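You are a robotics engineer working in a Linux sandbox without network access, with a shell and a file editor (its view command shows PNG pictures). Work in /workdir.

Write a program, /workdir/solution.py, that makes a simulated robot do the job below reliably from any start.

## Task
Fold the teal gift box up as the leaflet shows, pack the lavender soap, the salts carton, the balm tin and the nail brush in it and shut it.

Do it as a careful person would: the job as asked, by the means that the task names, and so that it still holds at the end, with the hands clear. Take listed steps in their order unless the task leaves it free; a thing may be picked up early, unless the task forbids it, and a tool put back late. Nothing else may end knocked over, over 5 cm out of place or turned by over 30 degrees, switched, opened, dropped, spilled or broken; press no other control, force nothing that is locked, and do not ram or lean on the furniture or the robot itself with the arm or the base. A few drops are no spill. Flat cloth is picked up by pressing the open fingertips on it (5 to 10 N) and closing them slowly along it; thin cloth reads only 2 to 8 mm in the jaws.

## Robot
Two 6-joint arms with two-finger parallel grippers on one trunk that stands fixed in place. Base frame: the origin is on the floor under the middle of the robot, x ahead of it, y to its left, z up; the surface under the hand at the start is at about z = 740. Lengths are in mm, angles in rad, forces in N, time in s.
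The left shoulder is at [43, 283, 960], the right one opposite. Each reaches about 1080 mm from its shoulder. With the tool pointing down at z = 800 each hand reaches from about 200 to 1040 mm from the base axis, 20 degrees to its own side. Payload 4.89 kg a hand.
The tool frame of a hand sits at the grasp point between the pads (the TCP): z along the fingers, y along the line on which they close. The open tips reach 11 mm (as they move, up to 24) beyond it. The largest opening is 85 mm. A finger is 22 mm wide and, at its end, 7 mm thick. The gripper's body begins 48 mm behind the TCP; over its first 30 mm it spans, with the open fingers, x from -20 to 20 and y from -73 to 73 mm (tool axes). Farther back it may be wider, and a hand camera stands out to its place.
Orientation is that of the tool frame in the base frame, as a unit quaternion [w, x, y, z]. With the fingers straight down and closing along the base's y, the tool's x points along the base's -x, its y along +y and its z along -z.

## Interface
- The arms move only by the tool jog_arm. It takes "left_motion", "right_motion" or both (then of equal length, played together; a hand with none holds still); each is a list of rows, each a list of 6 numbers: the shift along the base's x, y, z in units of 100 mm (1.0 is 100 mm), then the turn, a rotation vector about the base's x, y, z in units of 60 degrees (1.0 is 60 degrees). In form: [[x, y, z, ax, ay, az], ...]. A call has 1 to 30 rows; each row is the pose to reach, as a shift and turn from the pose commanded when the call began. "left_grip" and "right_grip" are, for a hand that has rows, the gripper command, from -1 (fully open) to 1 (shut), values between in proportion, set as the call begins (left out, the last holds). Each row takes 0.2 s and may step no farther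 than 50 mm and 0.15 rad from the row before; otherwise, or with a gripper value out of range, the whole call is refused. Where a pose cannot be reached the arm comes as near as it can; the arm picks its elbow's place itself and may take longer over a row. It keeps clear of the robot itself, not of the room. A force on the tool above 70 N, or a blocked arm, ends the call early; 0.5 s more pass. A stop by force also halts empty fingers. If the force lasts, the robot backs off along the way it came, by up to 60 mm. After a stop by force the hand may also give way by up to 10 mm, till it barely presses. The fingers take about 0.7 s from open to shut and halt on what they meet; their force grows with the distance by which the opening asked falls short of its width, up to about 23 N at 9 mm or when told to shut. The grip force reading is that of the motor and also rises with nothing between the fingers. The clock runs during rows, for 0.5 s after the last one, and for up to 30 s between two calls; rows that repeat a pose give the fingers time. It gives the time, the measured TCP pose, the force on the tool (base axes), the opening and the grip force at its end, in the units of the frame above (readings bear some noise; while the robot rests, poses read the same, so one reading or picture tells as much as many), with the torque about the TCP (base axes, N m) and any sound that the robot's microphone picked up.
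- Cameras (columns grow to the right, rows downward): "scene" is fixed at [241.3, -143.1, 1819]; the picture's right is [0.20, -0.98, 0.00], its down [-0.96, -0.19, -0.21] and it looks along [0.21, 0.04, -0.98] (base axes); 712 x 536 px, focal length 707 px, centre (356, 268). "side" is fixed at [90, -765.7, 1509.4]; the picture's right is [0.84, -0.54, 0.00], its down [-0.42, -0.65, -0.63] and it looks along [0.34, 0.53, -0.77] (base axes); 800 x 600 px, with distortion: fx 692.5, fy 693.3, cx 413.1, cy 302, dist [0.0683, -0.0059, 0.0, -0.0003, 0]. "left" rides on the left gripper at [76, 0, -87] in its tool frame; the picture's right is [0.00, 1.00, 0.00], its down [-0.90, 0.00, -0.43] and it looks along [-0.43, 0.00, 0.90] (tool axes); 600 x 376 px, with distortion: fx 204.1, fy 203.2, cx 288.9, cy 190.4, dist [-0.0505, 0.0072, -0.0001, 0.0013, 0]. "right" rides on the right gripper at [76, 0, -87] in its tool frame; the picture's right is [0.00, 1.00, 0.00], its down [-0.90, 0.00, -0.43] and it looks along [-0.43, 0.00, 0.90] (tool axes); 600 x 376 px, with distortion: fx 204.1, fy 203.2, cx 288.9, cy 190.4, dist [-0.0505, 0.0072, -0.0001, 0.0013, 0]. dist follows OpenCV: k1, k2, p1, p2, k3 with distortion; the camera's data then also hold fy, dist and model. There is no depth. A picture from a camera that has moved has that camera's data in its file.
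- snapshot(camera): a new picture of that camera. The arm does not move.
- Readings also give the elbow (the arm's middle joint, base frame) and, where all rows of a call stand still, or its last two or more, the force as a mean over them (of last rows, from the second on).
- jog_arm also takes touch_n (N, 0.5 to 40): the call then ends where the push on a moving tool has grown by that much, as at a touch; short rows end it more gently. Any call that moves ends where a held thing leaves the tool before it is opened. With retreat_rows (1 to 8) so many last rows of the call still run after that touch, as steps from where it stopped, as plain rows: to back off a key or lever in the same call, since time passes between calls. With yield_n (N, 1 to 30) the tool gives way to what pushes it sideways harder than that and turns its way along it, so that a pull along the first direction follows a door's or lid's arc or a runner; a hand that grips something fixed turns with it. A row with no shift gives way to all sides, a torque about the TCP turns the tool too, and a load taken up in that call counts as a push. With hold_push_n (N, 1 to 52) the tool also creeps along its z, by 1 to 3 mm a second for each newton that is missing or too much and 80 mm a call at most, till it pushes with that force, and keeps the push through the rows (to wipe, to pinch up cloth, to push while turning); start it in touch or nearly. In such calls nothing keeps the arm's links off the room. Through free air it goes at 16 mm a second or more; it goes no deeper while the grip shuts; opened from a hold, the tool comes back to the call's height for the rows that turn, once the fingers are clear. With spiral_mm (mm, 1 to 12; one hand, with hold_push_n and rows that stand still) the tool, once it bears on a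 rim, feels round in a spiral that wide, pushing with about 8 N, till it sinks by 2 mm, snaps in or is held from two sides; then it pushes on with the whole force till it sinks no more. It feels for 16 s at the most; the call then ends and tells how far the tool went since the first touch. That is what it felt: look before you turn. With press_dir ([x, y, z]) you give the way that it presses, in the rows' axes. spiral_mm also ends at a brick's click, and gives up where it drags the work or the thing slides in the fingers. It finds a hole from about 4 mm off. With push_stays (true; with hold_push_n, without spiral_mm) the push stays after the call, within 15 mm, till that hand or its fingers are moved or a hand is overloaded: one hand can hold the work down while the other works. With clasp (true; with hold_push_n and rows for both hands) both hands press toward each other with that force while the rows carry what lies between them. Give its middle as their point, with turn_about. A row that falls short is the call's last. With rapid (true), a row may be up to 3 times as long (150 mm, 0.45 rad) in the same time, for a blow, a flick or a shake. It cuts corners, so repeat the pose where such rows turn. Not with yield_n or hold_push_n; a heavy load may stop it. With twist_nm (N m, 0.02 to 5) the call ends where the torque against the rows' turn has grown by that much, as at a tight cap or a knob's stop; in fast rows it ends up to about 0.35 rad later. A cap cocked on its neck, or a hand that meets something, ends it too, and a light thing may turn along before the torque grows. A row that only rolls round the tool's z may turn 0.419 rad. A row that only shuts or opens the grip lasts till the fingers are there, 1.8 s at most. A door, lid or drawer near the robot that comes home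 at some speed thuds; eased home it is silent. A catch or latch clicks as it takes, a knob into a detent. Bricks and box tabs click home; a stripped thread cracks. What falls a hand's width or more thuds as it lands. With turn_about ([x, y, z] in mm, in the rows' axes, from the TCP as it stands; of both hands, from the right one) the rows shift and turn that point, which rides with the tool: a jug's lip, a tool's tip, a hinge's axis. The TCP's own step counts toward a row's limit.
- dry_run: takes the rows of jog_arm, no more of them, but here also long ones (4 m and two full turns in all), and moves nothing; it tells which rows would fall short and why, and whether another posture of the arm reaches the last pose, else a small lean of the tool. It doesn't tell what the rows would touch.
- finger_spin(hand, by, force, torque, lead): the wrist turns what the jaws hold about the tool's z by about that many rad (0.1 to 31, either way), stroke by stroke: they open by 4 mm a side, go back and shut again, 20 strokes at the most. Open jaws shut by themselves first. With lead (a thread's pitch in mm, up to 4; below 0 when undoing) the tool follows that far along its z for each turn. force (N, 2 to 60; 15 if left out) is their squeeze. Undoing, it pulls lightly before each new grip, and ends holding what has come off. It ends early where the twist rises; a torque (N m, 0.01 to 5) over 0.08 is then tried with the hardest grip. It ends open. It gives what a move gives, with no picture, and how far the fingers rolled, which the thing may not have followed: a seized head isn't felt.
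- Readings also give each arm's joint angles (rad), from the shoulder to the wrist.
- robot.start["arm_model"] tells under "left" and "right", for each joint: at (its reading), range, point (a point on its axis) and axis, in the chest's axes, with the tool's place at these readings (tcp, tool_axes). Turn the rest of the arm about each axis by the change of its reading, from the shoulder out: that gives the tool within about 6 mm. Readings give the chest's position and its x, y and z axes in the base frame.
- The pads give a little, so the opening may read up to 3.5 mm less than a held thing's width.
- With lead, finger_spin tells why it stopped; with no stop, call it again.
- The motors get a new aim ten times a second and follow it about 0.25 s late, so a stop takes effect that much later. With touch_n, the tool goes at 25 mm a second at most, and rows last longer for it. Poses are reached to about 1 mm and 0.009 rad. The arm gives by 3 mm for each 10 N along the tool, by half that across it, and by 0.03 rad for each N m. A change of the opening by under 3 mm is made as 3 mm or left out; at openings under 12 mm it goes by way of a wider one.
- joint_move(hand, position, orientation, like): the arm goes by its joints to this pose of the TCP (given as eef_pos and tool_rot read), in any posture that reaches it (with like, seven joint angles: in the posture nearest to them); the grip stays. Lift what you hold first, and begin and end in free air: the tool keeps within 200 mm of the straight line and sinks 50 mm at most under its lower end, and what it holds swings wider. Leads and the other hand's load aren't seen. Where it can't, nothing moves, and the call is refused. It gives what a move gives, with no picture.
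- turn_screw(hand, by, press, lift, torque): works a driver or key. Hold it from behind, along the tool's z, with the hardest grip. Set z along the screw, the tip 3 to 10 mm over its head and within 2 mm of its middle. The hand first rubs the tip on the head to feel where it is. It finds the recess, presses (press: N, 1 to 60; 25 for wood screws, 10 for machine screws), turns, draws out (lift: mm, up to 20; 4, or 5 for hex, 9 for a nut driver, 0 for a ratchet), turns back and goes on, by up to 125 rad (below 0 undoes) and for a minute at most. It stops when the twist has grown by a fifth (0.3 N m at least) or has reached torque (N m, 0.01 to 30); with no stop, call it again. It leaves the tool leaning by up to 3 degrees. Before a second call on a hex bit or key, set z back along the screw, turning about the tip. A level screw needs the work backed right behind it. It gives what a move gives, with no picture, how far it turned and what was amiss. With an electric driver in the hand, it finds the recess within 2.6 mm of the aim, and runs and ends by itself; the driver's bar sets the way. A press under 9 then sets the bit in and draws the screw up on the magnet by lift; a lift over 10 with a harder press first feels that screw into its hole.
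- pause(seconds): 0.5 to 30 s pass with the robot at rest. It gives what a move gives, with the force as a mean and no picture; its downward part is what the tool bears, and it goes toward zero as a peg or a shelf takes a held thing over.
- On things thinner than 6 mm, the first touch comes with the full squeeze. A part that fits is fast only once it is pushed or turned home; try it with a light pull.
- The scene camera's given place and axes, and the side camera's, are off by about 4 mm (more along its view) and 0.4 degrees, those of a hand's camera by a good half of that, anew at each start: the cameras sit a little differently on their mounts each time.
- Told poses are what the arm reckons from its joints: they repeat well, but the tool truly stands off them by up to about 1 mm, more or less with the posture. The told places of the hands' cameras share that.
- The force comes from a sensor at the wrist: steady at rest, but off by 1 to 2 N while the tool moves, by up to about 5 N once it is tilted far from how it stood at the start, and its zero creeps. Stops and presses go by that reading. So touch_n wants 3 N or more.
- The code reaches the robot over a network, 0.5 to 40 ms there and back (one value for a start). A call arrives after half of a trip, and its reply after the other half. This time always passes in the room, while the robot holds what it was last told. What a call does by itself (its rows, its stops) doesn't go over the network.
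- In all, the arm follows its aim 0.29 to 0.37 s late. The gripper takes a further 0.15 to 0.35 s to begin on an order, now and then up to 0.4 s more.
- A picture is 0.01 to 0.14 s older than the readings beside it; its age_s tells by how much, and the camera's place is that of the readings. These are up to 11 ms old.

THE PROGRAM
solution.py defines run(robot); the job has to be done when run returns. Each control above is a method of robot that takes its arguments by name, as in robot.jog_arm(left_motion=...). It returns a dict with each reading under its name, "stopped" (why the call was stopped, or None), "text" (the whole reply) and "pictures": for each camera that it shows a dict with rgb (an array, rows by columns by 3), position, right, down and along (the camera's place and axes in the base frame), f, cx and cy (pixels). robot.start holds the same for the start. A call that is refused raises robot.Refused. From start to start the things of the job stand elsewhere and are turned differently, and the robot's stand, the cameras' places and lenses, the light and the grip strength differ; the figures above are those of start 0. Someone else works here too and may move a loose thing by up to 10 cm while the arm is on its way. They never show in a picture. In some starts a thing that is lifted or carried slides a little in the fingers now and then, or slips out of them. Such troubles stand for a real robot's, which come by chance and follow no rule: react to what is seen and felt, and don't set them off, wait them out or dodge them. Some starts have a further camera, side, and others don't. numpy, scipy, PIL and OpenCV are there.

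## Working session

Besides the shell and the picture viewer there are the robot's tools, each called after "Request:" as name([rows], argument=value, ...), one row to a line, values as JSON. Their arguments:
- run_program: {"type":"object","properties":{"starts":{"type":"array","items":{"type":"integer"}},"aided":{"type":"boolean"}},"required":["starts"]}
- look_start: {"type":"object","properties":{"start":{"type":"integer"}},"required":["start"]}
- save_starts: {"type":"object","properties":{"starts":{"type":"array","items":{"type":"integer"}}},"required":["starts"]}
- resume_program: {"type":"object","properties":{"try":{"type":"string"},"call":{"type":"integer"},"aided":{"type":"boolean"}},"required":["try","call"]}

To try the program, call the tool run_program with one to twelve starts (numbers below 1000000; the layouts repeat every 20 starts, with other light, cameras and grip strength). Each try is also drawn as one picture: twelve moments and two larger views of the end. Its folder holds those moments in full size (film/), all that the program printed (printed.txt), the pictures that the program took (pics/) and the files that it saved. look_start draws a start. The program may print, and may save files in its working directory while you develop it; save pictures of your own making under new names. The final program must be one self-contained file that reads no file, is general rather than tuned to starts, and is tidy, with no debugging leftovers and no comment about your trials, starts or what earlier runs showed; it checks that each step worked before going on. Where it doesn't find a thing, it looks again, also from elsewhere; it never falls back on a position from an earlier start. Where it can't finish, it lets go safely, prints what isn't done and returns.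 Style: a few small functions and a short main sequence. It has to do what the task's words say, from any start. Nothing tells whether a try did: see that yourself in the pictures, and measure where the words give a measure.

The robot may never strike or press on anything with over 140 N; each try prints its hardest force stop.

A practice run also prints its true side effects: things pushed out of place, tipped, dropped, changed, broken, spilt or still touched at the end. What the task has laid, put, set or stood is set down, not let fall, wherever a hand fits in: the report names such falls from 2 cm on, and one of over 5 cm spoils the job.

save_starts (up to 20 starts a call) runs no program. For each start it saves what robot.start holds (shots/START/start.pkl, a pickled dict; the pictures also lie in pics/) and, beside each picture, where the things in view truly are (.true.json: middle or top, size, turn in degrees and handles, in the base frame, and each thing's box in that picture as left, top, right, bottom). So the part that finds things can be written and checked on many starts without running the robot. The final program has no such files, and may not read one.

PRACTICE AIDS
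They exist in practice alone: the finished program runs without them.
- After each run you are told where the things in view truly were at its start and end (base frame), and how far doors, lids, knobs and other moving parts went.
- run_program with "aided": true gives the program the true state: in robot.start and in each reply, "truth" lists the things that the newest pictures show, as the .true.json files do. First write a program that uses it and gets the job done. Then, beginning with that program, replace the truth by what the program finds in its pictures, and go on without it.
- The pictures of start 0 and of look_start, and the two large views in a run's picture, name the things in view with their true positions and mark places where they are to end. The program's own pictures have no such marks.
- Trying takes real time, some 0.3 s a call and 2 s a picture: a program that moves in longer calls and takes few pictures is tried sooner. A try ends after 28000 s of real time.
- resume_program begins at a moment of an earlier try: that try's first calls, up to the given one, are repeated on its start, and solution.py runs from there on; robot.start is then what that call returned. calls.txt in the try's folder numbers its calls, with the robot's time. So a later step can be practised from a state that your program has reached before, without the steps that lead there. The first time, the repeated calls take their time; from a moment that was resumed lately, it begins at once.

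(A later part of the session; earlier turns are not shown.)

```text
truly, at the end (base frame, mm): teal gift box middle [426.0, -127.0, 741.0], turned 179.0 degrees; lavender soap middle [454.0, -111.0, 753.0], turned 89.0 degrees; teal gift box inside top [426.0, -129.0, 743.0], turned 179.0 degrees; salts carton middle [393.0, -105.0, 753.0], turned -1.0 degrees; balm tin middle [455.0, -176.0, 753.0], turned -169.0 degrees; nail brush middle [393.0, -167.0, 753.0], turned -1.0 degrees; teal gift box lid middle [426.0, -135.0, 791.0], turned to 93.7 degrees (shut 90.0, open 0.0); teal gift box left back ear middle [477.0, -207.0, 767.0], turned to 89.5 degrees (shut 90.0, open 0.0); teal gift box left lid wing middle [501.0, -133.0, 771.0], turned to 93.5 degrees (shut 90.0, open 0.0); teal gift box back wall middle [424.0, -210.0, 767.0], turned to 87.6 degrees (shut 90.0, open 0.0); teal gift box left side middle [507.0, -129.0, 767.0], turned to 90.2 degrees (shut 90.0, open 0.0); teal gift box wall top middle [427.0, -49.0, 793.0], turned to 82.0 degrees (shut 90.0, open 0.0); teal gift box right lid wing middle [349.0, -130.0, 771.0], turned to 91.6 degrees (shut 90.0, open 0.0); teal gift box lid flap middle [427.0, -57.0, 768.0], turned to 86.1 degrees (shut 90.0, open 0.0); teal gift box inner wall middle [427.0, -53.0, 768.0], turned to 97.2 degrees (shut 90.0, open 0.0); teal gift box left front ear middle [480.0, -50.0, 767.0], turned to 89.6 degrees (shut 90.0, open 0.0)
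truly, parts that move: teal gift box left side turns from 90 (shut) to 0 (open) degrees: -0 at the start, -0 to 156.3 on the way, 90.2 at the end; teal gift box left front ear turns from 90 (shut) to 0 (open) degrees: -0 at the start, -63.3 to 153.7 on the way, 89.6 at the end; teal gift box left back ear turns from 90 (shut) to 0 (open) degrees: 0 at the start, -63.3 to 153.3 on the way, 89.5 at the end; teal gift box front wall turns from 90 (shut) to 0 (open) degrees: -0 at the start, -0 to 90.5 on the way, 89.5 at the end; teal gift box back wall turns from 90 (shut) to 0 (open) degrees: -0 at the start, -1.2 to 87.6 on the way, 87.6 at the end; teal gift box wall top turns from 90 (shut) to 0 (open) degrees: -0 at the start, -0.1 to 98.3 on the way, 82 at the end; teal gift box inner wall turns from 90 (shut) to 0 (open) degrees: -0 at the start, -0.7 to 108.5 on the way, 97.2 at the end; teal gift box right side turns from 90 (shut) to 0 (open) degrees: -0 at the start, -0 to 154.3 on the way, 89.6 at the end
The nail brush is not done yet: stopped in row 16 (left hand): the held thing left the tool; the commanded pose is now the measured one.
The nail brush is not done yet: the fingers shut to 24 mm.
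The box is folded, packed and shut.

start 130: the program ran to its end; ended at 754 s after 332 calls; force stops 1, the hardest at 70 N; side effects: none; picture: runs/037_start130/film.png
truly, at the start (base frame, mm): teal gift box middle [382.0, -195.0, 741.0], turned 165.0 degrees; lavender soap middle [353.0, 91.0, 750.0], turned 167.0 degrees; teal gift box inside top [381.0, -197.0, 743.0], turned 165.0 degrees; salts carton middle [252.0, 95.0, 750.0], turned -26.0 degrees; balm tin middle [469.0, 107.0, 749.0], turned 48.0 degrees; nail brush middle [320.0, 212.0, 750.0], turned -22.0 degrees; gift box leaflet middle [648.0, 67.0, 873.0], turned -90.0 degrees; teal gift box left side middle [485.0, -222.0, 741.0], turned to -0.0 degrees (shut 90.0, open 0.0); upper deck middle [815.0, 50.0, 750.0], turned 90.0 degrees; teal gift box left front ear middle [512.0, -119.0, 741.0], turned to -0.0 degrees (shut 90.0, open 0.0); teal gift box left back ear middle [458.0, -326.0, 741.0], turned to 0.0 degrees (shut 90.0, open 0.0); boat leaflet middle [651.0, -440.0, 873.0], turned 90.0 degrees; boat funnel middle [905.0, 115.0, 762.0], turned 90.0 degrees; teal gift box front wall middle [409.0, -91.0, 741.0], turned to -0.0 degrees (shut 90.0, open 0.0); teal gift box back wall middle [354.0, -299.0, 741.0], turned to -0.0 degrees (shut 90.0, open 0.0); teal gift box wall top middle [416.0, -63.0, 741.0], turned to -0.0 degrees (shut 90.0, open 0.0)
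truly, at the end (base frame, mm): teal gift box middle [375.0, -131.0, 741.0], turned 179.0 degrees; lavender soap middle [404.0, -116.0, 753.0], turned 89.0 degrees; teal gift box inside top [375.0, -133.0, 743.0], turned 179.0 degrees; salts carton middle [341.0, -110.0, 753.0], turned -1.0 degrees; balm tin middle [404.0, -178.0, 753.0], turned -43.0 degrees; nail brush middle [342.0, -171.0, 753.0], turned -1.0 degrees; teal gift box lid middle [375.0, -138.0, 791.0], turned to 93.8 degrees (shut 90.0, open 0.0); teal gift box left back ear middle [426.0, -211.0, 767.0], turned to 89.5 degrees (shut 90.0, open 0.0); teal gift box left lid wing middle [450.0, -137.0, 771.0], turned to 94.0 degrees (shut 90.0, open 0.0); teal gift box back wall middle [373.0, -214.0, 767.0], turned to 87.6 degrees (shut 90.0, open 0.0); teal gift box left side middle [456.0, -133.0, 767.0], turned to 90.0 degrees (shut 90.0, open 0.0); teal gift box wall top middle [376.0, -53.0, 793.0], turned to 82.3 degrees (shut 90.0, open 0.0); teal gift box right back ear middle [320.0, -209.0, 767.0], turned to 89.4 degrees (shut 90.0, open 0.0); teal gift box right lid wing middle [299.0, -134.0, 771.0], turned to 93.4 degrees (shut 90.0, open 0.0); teal gift box lid flap middle [376.0, -61.0, 768.0], turned to 86.0 degrees (shut 90.0, open 0.0); teal gift box inner wall middle [376.0, -57.0, 768.0], turned to 96.9 degrees (shut 90.0, open 0.0)
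truly, parts that move: teal gift box left side turns from 90 (shut) to 0 (open) degrees: -0 at the start, -0 to 156.3 on the way, 90 at the end; teal gift box left front ear turns from 90 (shut) to 0 (open) degrees: -0 at the start, -63.4 to 153.8 on the way, 89.6 at the end; teal gift box left back ear turns from 90 (shut) to 0 (open) degrees: 0 at the start, -63.4 to 153.3 on the way, 89.5 at the end; teal gift box front wall turns from 90 (shut) to 0 (open) degrees: -0 at the start, -0 to 90.5 on the way, 89.5 at the end; teal gift box back wall turns from 90 (shut) to 0 (open) degrees: -0 at the start, -1.3 to 87.6 on the way, 87.6 at the end; teal gift box wall top turns from 90 (shut) to 0 (open) degrees: -0 at the start, -0.1 to 98.2 on the way, 82.3 at the end; teal gift box inner wall turns from 90 (shut) to 0 (open) degrees: -0 at the start, -1.1 to 110.3 on the way, 96.9 at the end; teal gift box left lid wing turns from 90 (shut) to 0 (open) degrees: 0 at the start, 0 to 161 on the way, 94 at the end
The box is folded, packed and shut.

start 131: the program ran to its end; ended at 837 s after 391 calls; force stops 0; side effects: none; picture: runs/037_start131/film.png
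truly, at the start (base frame, mm): teal gift box middle [395.0, -162.0, 741.0], turned 166.0 degrees; lavender soap middle [387.0, 142.0, 750.0], turned -78.0 degrees; teal gift box inside top [395.0, -163.0, 743.0], turned 166.0 degrees; salts carton middle [484.0, 83.0, 750.0], turned -18.0 degrees; balm tin middle [468.0, 179.0, 749.0], turned -28.0 degrees; nail brush middle [319.0, 48.0, 750.0], turned -138.0 degrees; boat leaflet middle [701.0, -490.0, 873.0], turned 90.0 degrees; boat hull middle [905.0, -270.0, 764.0], turned 90.0 degrees; gift box leaflet middle [698.0, 30.0, 873.0], turned -84.0 degrees; teal gift box left side middle [499.0, -187.0, 741.0], turned to -0.0 degrees (shut 90.0, open 0.0); teal gift box left back ear middle [474.0, -291.0, 741.0], turned to 0.0 degrees (shut 90.0, open 0.0); teal gift box left front ear middle [525.0, -83.0, 741.0], turned to -0.0 degrees (shut 90.0, open 0.0); teal gift box left lid wing middle [438.0, -391.0, 741.0], turned to 0.0 degrees (shut 90.0, open 0.0); paddle wheel middle [1025.0, -250.0, 764.0], turned 90.0 degrees; upper deck middle [865.0, 0.0, 750.0], turned 90.0 degrees; wheelhouse middle [955.0, -65.0, 752.0], turned 100.0 degrees
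truly, at the end (base frame, mm): teal gift box middle [426.0, -126.0, 741.0], turned 178.0 degrees; lavender soap middle [456.0, -110.0, 753.0], turned -92.0 degrees; teal gift box inside top [426.0, -128.0, 743.0], turned 178.0 degrees; salts carton middle [392.0, -103.0, 753.0], turned -2.0 degrees; balm tin middle [455.0, -171.0, 753.0], turned -120.0 degrees; nail brush middle [392.0, -164.0, 753.0], turned 178.0 degrees; teal gift box lid middle [426.0, -133.0, 791.0], turned to 93.4 degrees (shut 90.0, open 0.0); teal gift box left back ear middle [477.0, -206.0, 767.0], turned to 89.4 degrees (shut 90.0, open 0.0); teal gift box left lid wing middle [502.0, -133.0, 771.0], turned to 93.5 degrees (shut 90.0, open 0.0); teal gift box back wall middle [424.0, -209.0, 767.0], turned to 87.6 degrees (shut 90.0, open 0.0); teal gift box left side middle [508.0, -129.0, 767.0], turned to 89.5 degrees (shut 90.0, open 0.0); teal gift box wall top middle [428.0, -48.0, 793.0], turned to 81.7 degrees (shut 90.0, open 0.0); teal gift box right back ear middle [371.0, -203.0, 767.0], turned to 89.4 degrees (shut 90.0, open 0.0); teal gift box right lid wing middle [349.0, -128.0, 771.0], turned to 91.2 degrees (shut 90.0, open 0.0); teal gift box lid flap middle [428.0, -56.0, 769.0], turned to 86.4 degrees (shut 90.0, open 0.0); teal gift box left front ear middle [481.0, -49.0, 767.0], turned to 89.6 degrees (shut 90.0, open 0.0)
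truly, parts that move: teal gift box left side turns from 90 (shut) to 0 (open) degrees: -0 at the start, -0 to 154.1 on the way, 89.5 at the end; teal gift box left back ear turns from 90 (shut) to 0 (open) degrees: 0 at the start, -56.1 to 153.2 on the way, 89.4 at the end; teal gift box left front ear turns from 90 (shut) to 0 (open) degrees: -0 at the start, -56.2 to 153.8 on the way, 89.6 at the end; teal gift box left lid wing turns from 90 (shut) to 0 (open) degrees: 0 at the start, 0 to 160.1 on the way, 93.5 at the end; teal gift box inner wall turns from 90 (shut) to 0 (open) degrees: -0 at the start, -0.5 to 110 on the way, 97.4 at the end; teal gift box wall top turns from 90 (shut) to 0 (open) degrees: -0 at the start, -0 to 98.2 on the way, 81.7 at the end; teal gift box right front ear turns from 90 (shut) to 0 (open) degrees: -0 at the start, -60.7 to 154 on the way, 89.6 at the end; teal gift box front wall turns from 90 (shut) to 0 (open) degrees: -0 at the start, -0 to 90.5 on the way, 89.5 at the end
The salts carton is not done yet: stopped in row 8 (left hand): the held thing left the tool; the commanded pose is now the measured one.
The nail brush is not done yet: stopped in row 8 (left hand): the held thing left the tool; the commanded pose is now the measured one.
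The nail brush is not done yet: stopped in row 8 (left hand): the held thing left the tool; the commanded pose is now the measured one.
The nail brush is not done yet: stopped in row 7 (left hand): the held thing left the tool; the commanded pose is now the measured one.
The nail brush is not done yet: it lay too close to the box.
The box is folded, packed and shut.

start 132: the program ran to its end; ended at 735 s after 334 calls; force stops 1, the hardest at 70 N; side effects: none; picture: runs/037_start132/film.png
truly, at the start (base frame, mm): teal gift box middle [332.0, -205.0, 741.0], turned 175.0 degrees; lavender soap middle [485.0, 184.0, 750.0], turned -102.0 degrees; teal gift box inside top [332.0, -206.0, 743.0], turned 175.0 degrees; salts carton middle [384.0, 204.0, 750.0], turned 163.0 degrees; balm tin middle [277.0, 190.0, 749.0], turned 50.0 degrees; nail brush middle [439.0, 45.0, 750.0], turned 36.0 degrees; boat leaflet middle [651.0, -440.0, 873.0], turned 90.0 degrees; boat hull middle [855.0, -220.0, 764.0], turned 90.0 degrees; gift box leaflet middle [656.0, 26.0, 873.0], turned -90.0 degrees; teal gift box left side middle [439.0, -214.0, 741.0], turned to -0.0 degrees (shut 90.0, open 0.0); teal gift box left back ear middle [430.0, -320.0, 741.0], turned to 0.0 degrees (shut 90.0, open 0.0); paddle wheel middle [975.0, -200.0, 764.0], turned 90.0 degrees; main deck middle [815.0, -505.0, 748.0], turned 90.0 degrees; ballast bar middle [960.0, -335.0, 747.0], turned 170.0 degrees; clockwork motor middle [975.0, -275.0, 750.0], turned -170.0 degrees; teal gift box left front ear middle [447.0, -106.0, 741.0], turned to -0.0 degrees (shut 90.0, open 0.0)
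truly, at the end (base frame, mm): teal gift box middle [375.0, -133.0, 741.0], turned 179.0 degrees; lavender soap middle [405.0, -115.0, 753.0], turned -91.0 degrees; teal gift box inside top [375.0, -134.0, 743.0], turned 179.0 degrees; salts carton middle [343.0, -110.0, 753.0], turned 180.0 degrees; balm tin middle [405.0, -177.0, 753.0], turned -37.0 degrees; nail brush middle [342.0, -170.0, 753.0], turned -1.0 degrees; teal gift box lid middle [375.0, -140.0, 791.0], turned to 93.8 degrees (shut 90.0, open 0.0); teal gift box left back ear middle [427.0, -212.0, 767.0], turned to 89.5 degrees (shut 90.0, open 0.0); teal gift box left lid wing middle [451.0, -138.0, 771.0], turned to 93.3 degrees (shut 90.0, open 0.0); teal gift box back wall middle [374.0, -215.0, 767.0], turned to 87.6 degrees (shut 90.0, open 0.0); teal gift box left side middle [457.0, -134.0, 767.0], turned to 89.9 degrees (shut 90.0, open 0.0); teal gift box wall top middle [376.0, -54.0, 793.0], turned to 83.1 degrees (shut 90.0, open 0.0); teal gift box right back ear middle [321.0, -211.0, 767.0], turned to 89.4 degrees (shut 90.0, open 0.0); teal gift box right lid wing middle [299.0, -136.0, 771.0], turned to 93.6 degrees (shut 90.0, open 0.0); teal gift box lid flap middle [376.0, -63.0, 768.0], turned to 86.0 degrees (shut 90.0, open 0.0); teal gift box left front ear middle [428.0, -55.0, 767.0], turned to 89.6 degrees (shut 90.0, open 0.0)
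truly, parts that move: teal gift box left side turns from 90 (shut) to 0 (open) degrees: -0 at the start, -0 to 155.4 on the way, 89.9 at the end; teal gift box left back ear turns from 90 (shut) to 0 (open) degrees: 0 at the start, -60.4 to 153.8 on the way, 89.5 at the end; teal gift box left front ear turns from 90 (shut) to 0 (open) degrees: -0 at the start, -60.4 to 154 on the way, 89.6 at the end; teal gift box inner wall turns from 90 (shut) to 0 (open) degrees: -0 at the start, -0.6 to 109.5 on the way, 96 at the end; teal gift box left lid wing turns from 90 (shut) to 0 (open) degrees: 0 at the start, 0 to 159.7 on the way, 93.3 at the end; teal gift box wall top turns from 90 (shut) to 0 (open) degrees: -0 at the start, -0.1 to 98.2 on the way, 83.1 at the end; teal gift box lid flap turns from 90 (shut) to 0 (open) degrees: 0 at the start, 0 to 141.1 on the way, 86 at the end; teal gift box front wall turns from 90 (shut) to 0 (open) degrees: -0 at the start, -0 to 90.5 on the way, 89.5 at the end
The box is folded, packed and shut.

start 133: the program ran to its end; ended at 768 s after 329 calls; force stops 0; side effects: none; picture: runs/037_start133/film.png
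truly, at the start (base frame, mm): teal gift box middle [391.0, -23.0, 741.0], turned -175.0 degrees; lavender soap middle [476.0, 197.0, 750.0], turned -134.0 degrees; teal gift box inside top [391.0, -24.0, 743.0], turned -175.0 degrees; salts carton middle [462.0, 302.0, 750.0], turned -86.0 degrees; balm tin middle [390.0, 238.0, 749.0], turned -57.0 degrees; nail brush middle [277.0, 215.0, 750.0], turned -21.0 degrees; gift box leaflet middle [662.0, 115.0, 873.0], turned -90.0 degrees; teal gift box left side middle [498.0, -13.0, 741.0], turned to -0.0 degrees (shut 90.0, open 0.0); teal gift box left back ear middle [508.0, -119.0, 741.0], turned to 0.0 degrees (shut 90.0, open 0.0); teal gift box left front ear middle [487.0, 94.0, 741.0], turned to -0.0 degrees (shut 90.0, open 0.0); teal gift box back wall middle [401.0, -130.0, 741.0], turned to -0.0 degrees (shut 90.0, open 0.0); teal gift box left lid wing middle [507.0, -225.0, 741.0], turned to 0.0 degrees (shut 90.0, open 0.0); teal gift box front wall middle [381.0, 84.0, 741.0], turned to -0.0 degrees (shut 90.0, open 0.0); teal gift box wall top middle [378.0, 113.0, 741.0], turned to -0.0 degrees (shut 90.0, open 0.0); teal gift box inner wall middle [375.0, 141.0, 741.0], turned to -0.0 degrees (shut 90.0, open 0.0); teal gift box lid middle [411.0, -231.0, 741.0], turned to 0.0 degrees (shut 90.0, open 0.0)
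truly, at the end (base frame, mm): teal gift box middle [372.0, -134.0, 741.0], turned 180.0 degrees; lavender soap middle [402.0, -115.0, 753.0], turned 89.0 degrees; teal gift box inside top [372.0, -136.0, 743.0], turned 180.0 degrees; salts carton middle [341.0, -110.0, 753.0], turned -1.0 degrees; balm tin middle [402.0, -177.0, 753.0], turned -147.0 degrees; nail brush middle [341.0, -171.0, 753.0], turned -1.0 degrees; teal gift box lid middle [372.0, -142.0, 791.0], turned to 93.4 degrees (shut 90.0, open 0.0); teal gift box left back ear middle [425.0, -213.0, 767.0], turned to 89.5 degrees (shut 90.0, open 0.0); teal gift box left lid wing middle [448.0, -139.0, 771.0], turned to 93.4 degrees (shut 90.0, open 0.0); teal gift box back wall middle [372.0, -217.0, 767.0], turned to 87.6 degrees (shut 90.0, open 0.0); teal gift box left side middle [454.0, -135.0, 767.0], turned to 89.9 degrees (shut 90.0, open 0.0); teal gift box wall top middle [373.0, -56.0, 793.0], turned to 82.2 degrees (shut 90.0, open 0.0); teal gift box right back ear middle [319.0, -213.0, 767.0], turned to 89.4 degrees (shut 90.0, open 0.0); teal gift box right lid wing middle [296.0, -138.0, 771.0], turned to 92.7 degrees (shut 90.0, open 0.0); teal gift box lid flap middle [373.0, -64.0, 769.0], turned to 86.4 degrees (shut 90.0, open 0.0); teal gift box left front ear middle [425.0, -56.0, 767.0], turned to 89.6 degrees (shut 90.0, open 0.0)
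truly, parts that move: teal gift box left side turns from 90 (shut) to 0 (open) degrees: -0 at the start, -0 to 155.8 on the way, 89.9 at the end; teal gift box left back ear turns from 90 (shut) to 0 (open) degrees: 0 at the start, -61.7 to 153.3 on the way, 89.5 at the end; teal gift box left front ear turns from 90 (shut) to 0 (open) degrees: -0 at the start, -61.8 to 153.9 on the way, 89.6 at the end; teal gift box back wall turns from 90 (shut) to 0 (open) degrees: -0 at the start, -2.8 to 87.6 on the way, 87.6 at the end; teal gift box left lid wing turns from 90 (shut) to 0 (open) degrees: 0 at the start, 0 to 159.8 on the way, 93.4 at the end; teal gift box front wall turns from 90 (shut) to 0 (open) degrees: -0 at the start, -0 to 90.5 on the way, 89.5 at the end; teal gift box wall top turns from 90 (shut) to 0 (open) degrees: -0 at the start, -0.1 to 98.3 on the way, 82.2 at the end; teal gift box inner wall turns from 90 (shut) to 0 (open) degrees: -0 at the start, -0.6 to 110.5 on the way, 96.9 at the end
The box is folded, packed and shut.

start 134: the program ran to its end; ended at 754 s after 323 calls; force stops 0; side effects: none; picture: runs/037_start134/film.png
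truly, at the start (base frame, mm): teal gift box middle [404.0, -120.0, 741.0], turned -170.0 degrees; lavender soap middle [519.0, 376.0, 750.0], turned 165.0 degrees; teal gift box inside top [404.0, -122.0, 743.0], turned -170.0 degrees; salts carton middle [519.0, 217.0, 750.0], turned 150.0 degrees; balm tin middle [329.0, 146.0, 749.0], turned 128.0 degrees; nail brush middle [412.0, 331.0, 750.0], turned 102.0 degrees; teal gift box left side middle [509.0, -101.0, 741.0], turned to -0.0 degrees (shut 90.0, open 0.0); teal gift box left front ear middle [490.0, 4.0, 741.0], turned to -0.0 degrees (shut 90.0, open 0.0); teal gift box left back ear middle [528.0, -207.0, 741.0], turned to 0.0 degrees (shut 90.0, open 0.0); teal gift box front wall middle [385.0, -15.0, 741.0], turned to -0.0 degrees (shut 90.0, open 0.0); teal gift box wall top middle [380.0, 14.0, 741.0], turned to -0.0 degrees (shut 90.0, open 0.0); gift box leaflet middle [701.0, 170.0, 873.0], turned -90.0 degrees; teal gift box back wall middle [423.0, -226.0, 741.0], turned to -0.0 degrees (shut 90.0, open 0.0); teal gift box inner wall middle [375.0, 42.0, 741.0], turned to -0.0 degrees (shut 90.0, open 0.0); teal gift box left lid wing middle [537.0, -312.0, 741.0], turned to 0.0 degrees (shut 90.0, open 0.0); boat leaflet middle [701.0, -340.0, 873.0], turned 90.0 degrees
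truly, at the end (base frame, mm): teal gift box middle [425.0, -130.0, 741.0], turned 179.0 degrees; lavender soap middle [453.0, -114.0, 753.0], turned 89.0 degrees; teal gift box inside top [425.0, -131.0, 743.0], turned 179.0 degrees; salts carton middle [392.0, -106.0, 753.0], turned 179.0 degrees; balm tin middle [454.0, -175.0, 753.0], turned 36.0 degrees; nail brush middle [392.0, -167.0, 753.0], turned 179.0 degrees; teal gift box lid middle [425.0, -137.0, 791.0], turned to 93.5 degrees (shut 90.0, open 0.0); teal gift box left back ear middle [476.0, -209.0, 767.0], turned to 89.5 degrees (shut 90.0, open 0.0); teal gift box left lid wing middle [501.0, -136.0, 771.0], turned to 93.4 degrees (shut 90.0, open 0.0); teal gift box back wall middle [423.0, -212.0, 767.0], turned to 87.6 degrees (shut 90.0, open 0.0); teal gift box left side middle [506.0, -132.0, 767.0], turned to 89.9 degrees (shut 90.0, open 0.0); teal gift box wall top middle [427.0, -51.0, 793.0], turned to 82.7 degrees (shut 90.0, open 0.0); teal gift box right back ear middle [370.0, -207.0, 767.0], turned to 89.4 degrees (shut 90.0, open 0.0); teal gift box right lid wing middle [349.0, -132.0, 771.0], turned to 92.5 degrees (shut 90.0, open 0.0); teal gift box lid flap middle [426.0, -60.0, 769.0], turned to 86.3 degrees (shut 90.0, open 0.0); teal gift box left front ear middle [479.0, -53.0, 767.0], turned to 89.6 degrees (shut 90.0, open 0.0)
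truly, parts that move: teal gift box left side turns from 90 (shut) to 0 (open) degrees: -0 at the start, -0 to 155.5 on the way, 89.9 at the end; teal gift box left front ear turns from 90 (shut) to 0 (open) degrees: -0 at the start, -60.7 to 153.9 on the way, 89.6 at the end; teal gift box left back ear turns from 90 (shut) to 0 (open) degrees: 0 at the start, -60.6 to 153.8 on the way, 89.5 at the end; teal gift box front wall turns from 90 (shut) to 0 (open) degrees: -0 at the start, -0 to 90.5 on the way, 89.5 at the end; teal gift box wall top turns from 90 (shut) to 0 (open) degrees: -0 at the start, -0.1 to 98.2 on the way, 82.7 at the end; teal gift box back wall turns from 90 (shut) to 0 (open) degrees: -0 at the start, -1.8 to 87.6 on the way, 87.6 at the end; teal gift box inner wall turns from 90 (shut) to 0 (open) degrees: -0 at the start, -0.8 to 109.5 on the way, 96.4 at the end; teal gift box left lid wing turns from 90 (shut) to 0 (open) degrees: 0 at the start, 0 to 160.2 on the way, 93.4 at the end
The box is folded, packed and shut.

start 135: the program ran to its end; ended at 788 s after 345 calls; force stops 0; side effects: none; picture: runs/037_start135/film.png
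truly, at the start (base frame, mm): teal gift box middle [346.0, -56.0, 741.0], turned -173.0 degrees; lavender soap middle [496.0, 111.0, 750.0], turned 88.0 degrees; teal gift box inside top [346.0, -58.0, 743.0], turned -173.0 degrees; salts carton middle [417.0, 284.0, 750.0], turned -128.0 degrees; balm tin middle [306.0, 247.0, 749.0], turned 39.0 degrees; nail brush middle [475.0, 206.0, 750.0], turned 168.0 degrees; teal gift box left back ear middle [465.0, -149.0, 741.0], turned to 0.0 degrees (shut 90.0, open 0.0); teal gift box left side middle [452.0, -43.0, 741.0], turned to -0.0 degrees (shut 90.0, open 0.0); teal gift box left lid wing middle [467.0, -255.0, 741.0], turned to 0.0 degrees (shut 90.0, open 0.0); gift box leaflet middle [657.0, 124.0, 873.0], turned -89.0 degrees; boat leaflet middle [651.0, -340.0, 873.0], turned 90.0 degrees; teal gift box back wall middle [358.0, -162.0, 741.0], turned to -0.0 degrees (shut 90.0, open 0.0); teal gift box left front ear middle [439.0, 64.0, 741.0], turned to -0.0 degrees (shut 90.0, open 0.0); teal gift box lid middle [371.0, -264.0, 741.0], turned to 0.0 degrees (shut 90.0, open 0.0); teal gift box front wall middle [333.0, 51.0, 741.0], turned to -0.0 degrees (shut 90.0, open 0.0); teal gift box wall top middle [330.0, 79.0, 741.0], turned to -0.0 degrees (shut 90.0, open 0.0)
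truly, at the end (base frame, mm): teal gift box middle [376.0, -133.0, 741.0], turned -179.0 degrees; lavender soap middle [405.0, -115.0, 753.0], turned 90.0 degrees; teal gift box inside top [376.0, -135.0, 743.0], turned -179.0 degrees; salts carton middle [341.0, -110.0, 753.0], turned -179.0 degrees; balm tin middle [406.0, -175.0, 753.0], turned -51.0 degrees; nail brush middle [345.0, -171.0, 753.0], turned -179.0 degrees; teal gift box lid middle [377.0, -140.0, 791.0], turned to 93.5 degrees (shut 90.0, open 0.0); teal gift box left back ear middle [430.0, -211.0, 767.0], turned to 89.4 degrees (shut 90.0, open 0.0); teal gift box left lid wing middle [453.0, -136.0, 771.0], turned to 92.2 degrees (shut 90.0, open 0.0); teal gift box back wall middle [377.0, -216.0, 767.0], turned to 87.6 degrees (shut 90.0, open 0.0); teal gift box left side middle [458.0, -132.0, 767.0], turned to 89.5 degrees (shut 90.0, open 0.0); teal gift box wall top middle [376.0, -54.0, 793.0], turned to 82.6 degrees (shut 90.0, open 0.0); teal gift box right back ear middle [324.0, -212.0, 767.0], turned to 89.4 degrees (shut 90.0, open 0.0); teal gift box right lid wing middle [301.0, -138.0, 771.0], turned to 93.2 degrees (shut 90.0, open 0.0); teal gift box lid flap middle [376.0, -63.0, 769.0], turned to 86.3 degrees (shut 90.0, open 0.0); teal gift box left front ear middle [428.0, -54.0, 767.0], turned to 89.6 degrees (shut 90.0, open 0.0)
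truly, parts that move: teal gift box left back ear turns from 90 (shut) to 0 (open) degrees: 0 at the start, -60.7 to 154.1 on the way, 89.4 at the end; teal gift box left side turns from 90 (shut) to 0 (open) degrees: -0 at the start, -0 to 155.5 on the way, 89.5 at the end; teal gift box left lid wing turns from 90 (shut) to 0 (open) degrees: 0 at the start, 0 to 157.8 on the way, 92.2 at the end; teal gift box back wall turns from 90 (shut) to 0 (open) degrees: -0 at the start, -2.1 to 87.6 on the way, 87.6 at the end; teal gift box left front ear turns from 90 (shut) to 0 (open) degrees: -0 at the start, -60.7 to 153.8 on the way, 89.6 at the end; teal gift box lid turns from 90 (shut) to 0 (open) degrees: 0 at the start, -0.4 to 93.5 on the way, 93.5 at the end; teal gift box front wall turns from 90 (shut) to 0 (open) degrees: -0 at the start, -0 to 90.5 on the way, 89.5 at the end; teal gift box wall top turns from 90 (shut) to 0 (open) degrees: -0 at the start, -0.1 to 98.2 on the way, 82.6 at the end
The nail brush is not done yet: stopped in row 15 (left hand): the held thing left the tool; the commanded pose is now the measured one.
The box is folded, packed and shut.
```

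```bash
cd /workdir; ls runs/037_start131/pics/*_left.png | tail -26 | xargs -n1 basename | tr '\n' ' '; python3 - <<'E'
from PIL import Image, ImageDraw
import glob,json,os
F=sorted(glob.glob('runs/037_start131/pics/*_left.png'))[-20:]
W=Image.new('RGB',(1800,5*282))
for i,f in enumerate(F):
    a=Image.open(f).convert('RGB').resize((450,282)); ImageDraw.Draw(a).text((4,4),os.path.basename(f)[:3],fill=(255,0,0))
    W.paste(a,(i%4*450,i//4*282))
W.save('v/s131.png')
E
```

```text
310_left.png 312_left.png 314_left.png 323_left.png 326_left.png 328_left.png 338_left.png 340_left.png 342_left.png 353_left.png 355_left.png 357_left.png 366_left.png 369_left.png 371_left.png 380_left.png 382_left.png 384_left.png 394_left.png 396_left.png 398_left.png 406_left.png 408_left.png 410_left.png 421_left.png 443_left.png 
```

View /workdir/v/s131.png

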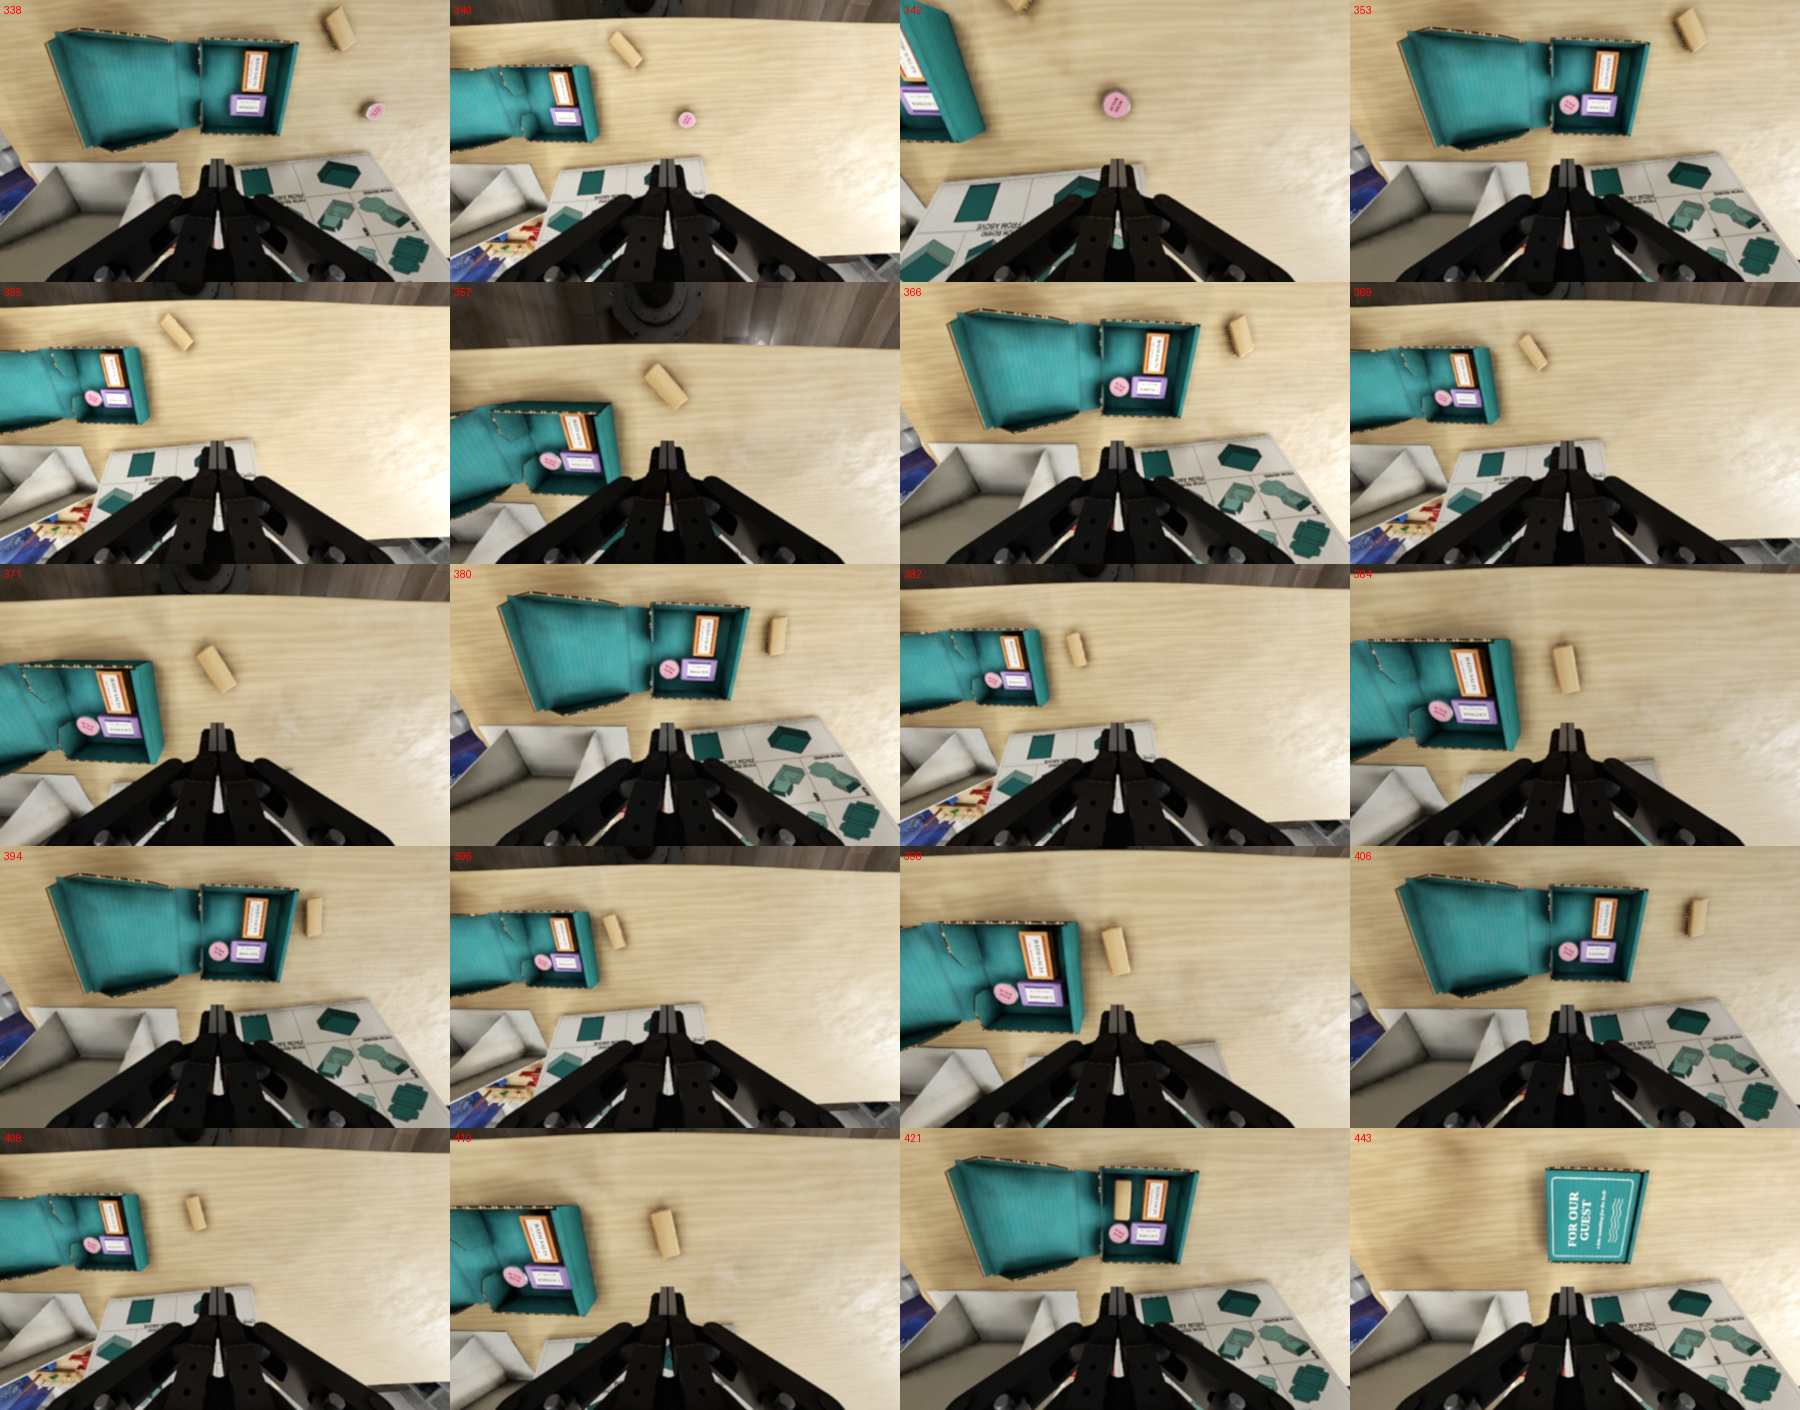

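```bash
cd /workdir; cmp solution.py /tmp/final_037.py && echo same; grep -nE 'open\(|pickle|truth|import |print\(|MOCK|log\(' solution.py; echo; sed -n '/^# -* see/,/^# -* moving/p' solution.py | grep -E '#|"""' | cut -c1-130; python3 -m pyflakes solution.py 2>&1 | head
```

```text
same
6:import re
7:from contextlib import suppress
8:from itertools import product
10:import cv2
11:import numpy as np
12:from scipy.ndimage import binary_erosion, binary_fill_holes, map_coordinates
13:from scipy.optimize import least_squares
14:from scipy.spatial.transform import Rotation
294:    red, _, blue = cv2.split(cv2.GaussianBlur(np.log(rgb + 8), (0, 0), 1.3))
963:        print(f"The {name} is not done yet: {trouble}.")
975:        print("The box is folded, packed and shut.")
977:        print(f"Stopped: {error}. Not done: {', '.join(step[1] for step in todo)}.")

# ---------------------------------------------------------------- seeing
    """Takes out the camera's brightness and colour cast, by way of the table's wood."""
    for palest in (0.12, 0.28):  # at first, paper in warm light passes for wood
    """A picture of a hand's camera. `mount` corrects the camera's place: a shift and a turn in its own axes."""
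        self.teal |= binary_erosion(binary_fill_holes(filled(self.teal, 19)), iterations=5)  # with what lies in the box
        self.clear = (u > 0.2) & (v < 0.16 + 0.5 * u) | (v < 0.03)  # not hidden by the shut fingers
        """Columns and rows of points of the base frame."""
        """The picture laid flat at this height round (x, y), `grain` mm a pixel; black where it shows nothing."""
        """Pixels along the rim of each panel."""
        """The teal pixels that the box covers, less the others that it covers."""
        """Which of the outlines' points lie in clear view, on the edge of the box's picture."""
        """By how many pixels those points miss the edge of the teal."""
    """Tries each of the named values over its range, in turn, and keeps what covers the teal best."""
    """Lays the box's outline on the teal's edge. `doubts` tells how far each value may be off.
    Given a mount, fits that as well. Returns the box, the mount and the share of the outline that fits."""
    """Where a balanced picture has each colour. The brush's is also the table's."""
    """The pixels of each patch of a mask, with specks left out and gaps this wide filled."""
    """The patches that have this thing's colour."""
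    for tint in ((1, 1, 1), (0.93, 1, 1.08)):  # a very bright picture comes out of the balance too warm
        if name == "balm tin":  # upside down, it is a silver disc
    """The middle and heading of a patch of the thing's colour and size near (x, y), or None."""
        allowed = max(8, 1.3 * height * slope)  # from afar, its sides show as well
    """The middle and heading of the tin where it stands on its rim near (x, y), or None."""
    """The middle and heading of a wooden thing near (x, y), told from the table by the shadow round its rim."""
        """How much of a rim that faces this way falls off in light or in colour."""
    """The x of the table's near edge."""
# ---------------------------------------------------------------- moving
python3.13: No module named pyflakes
```

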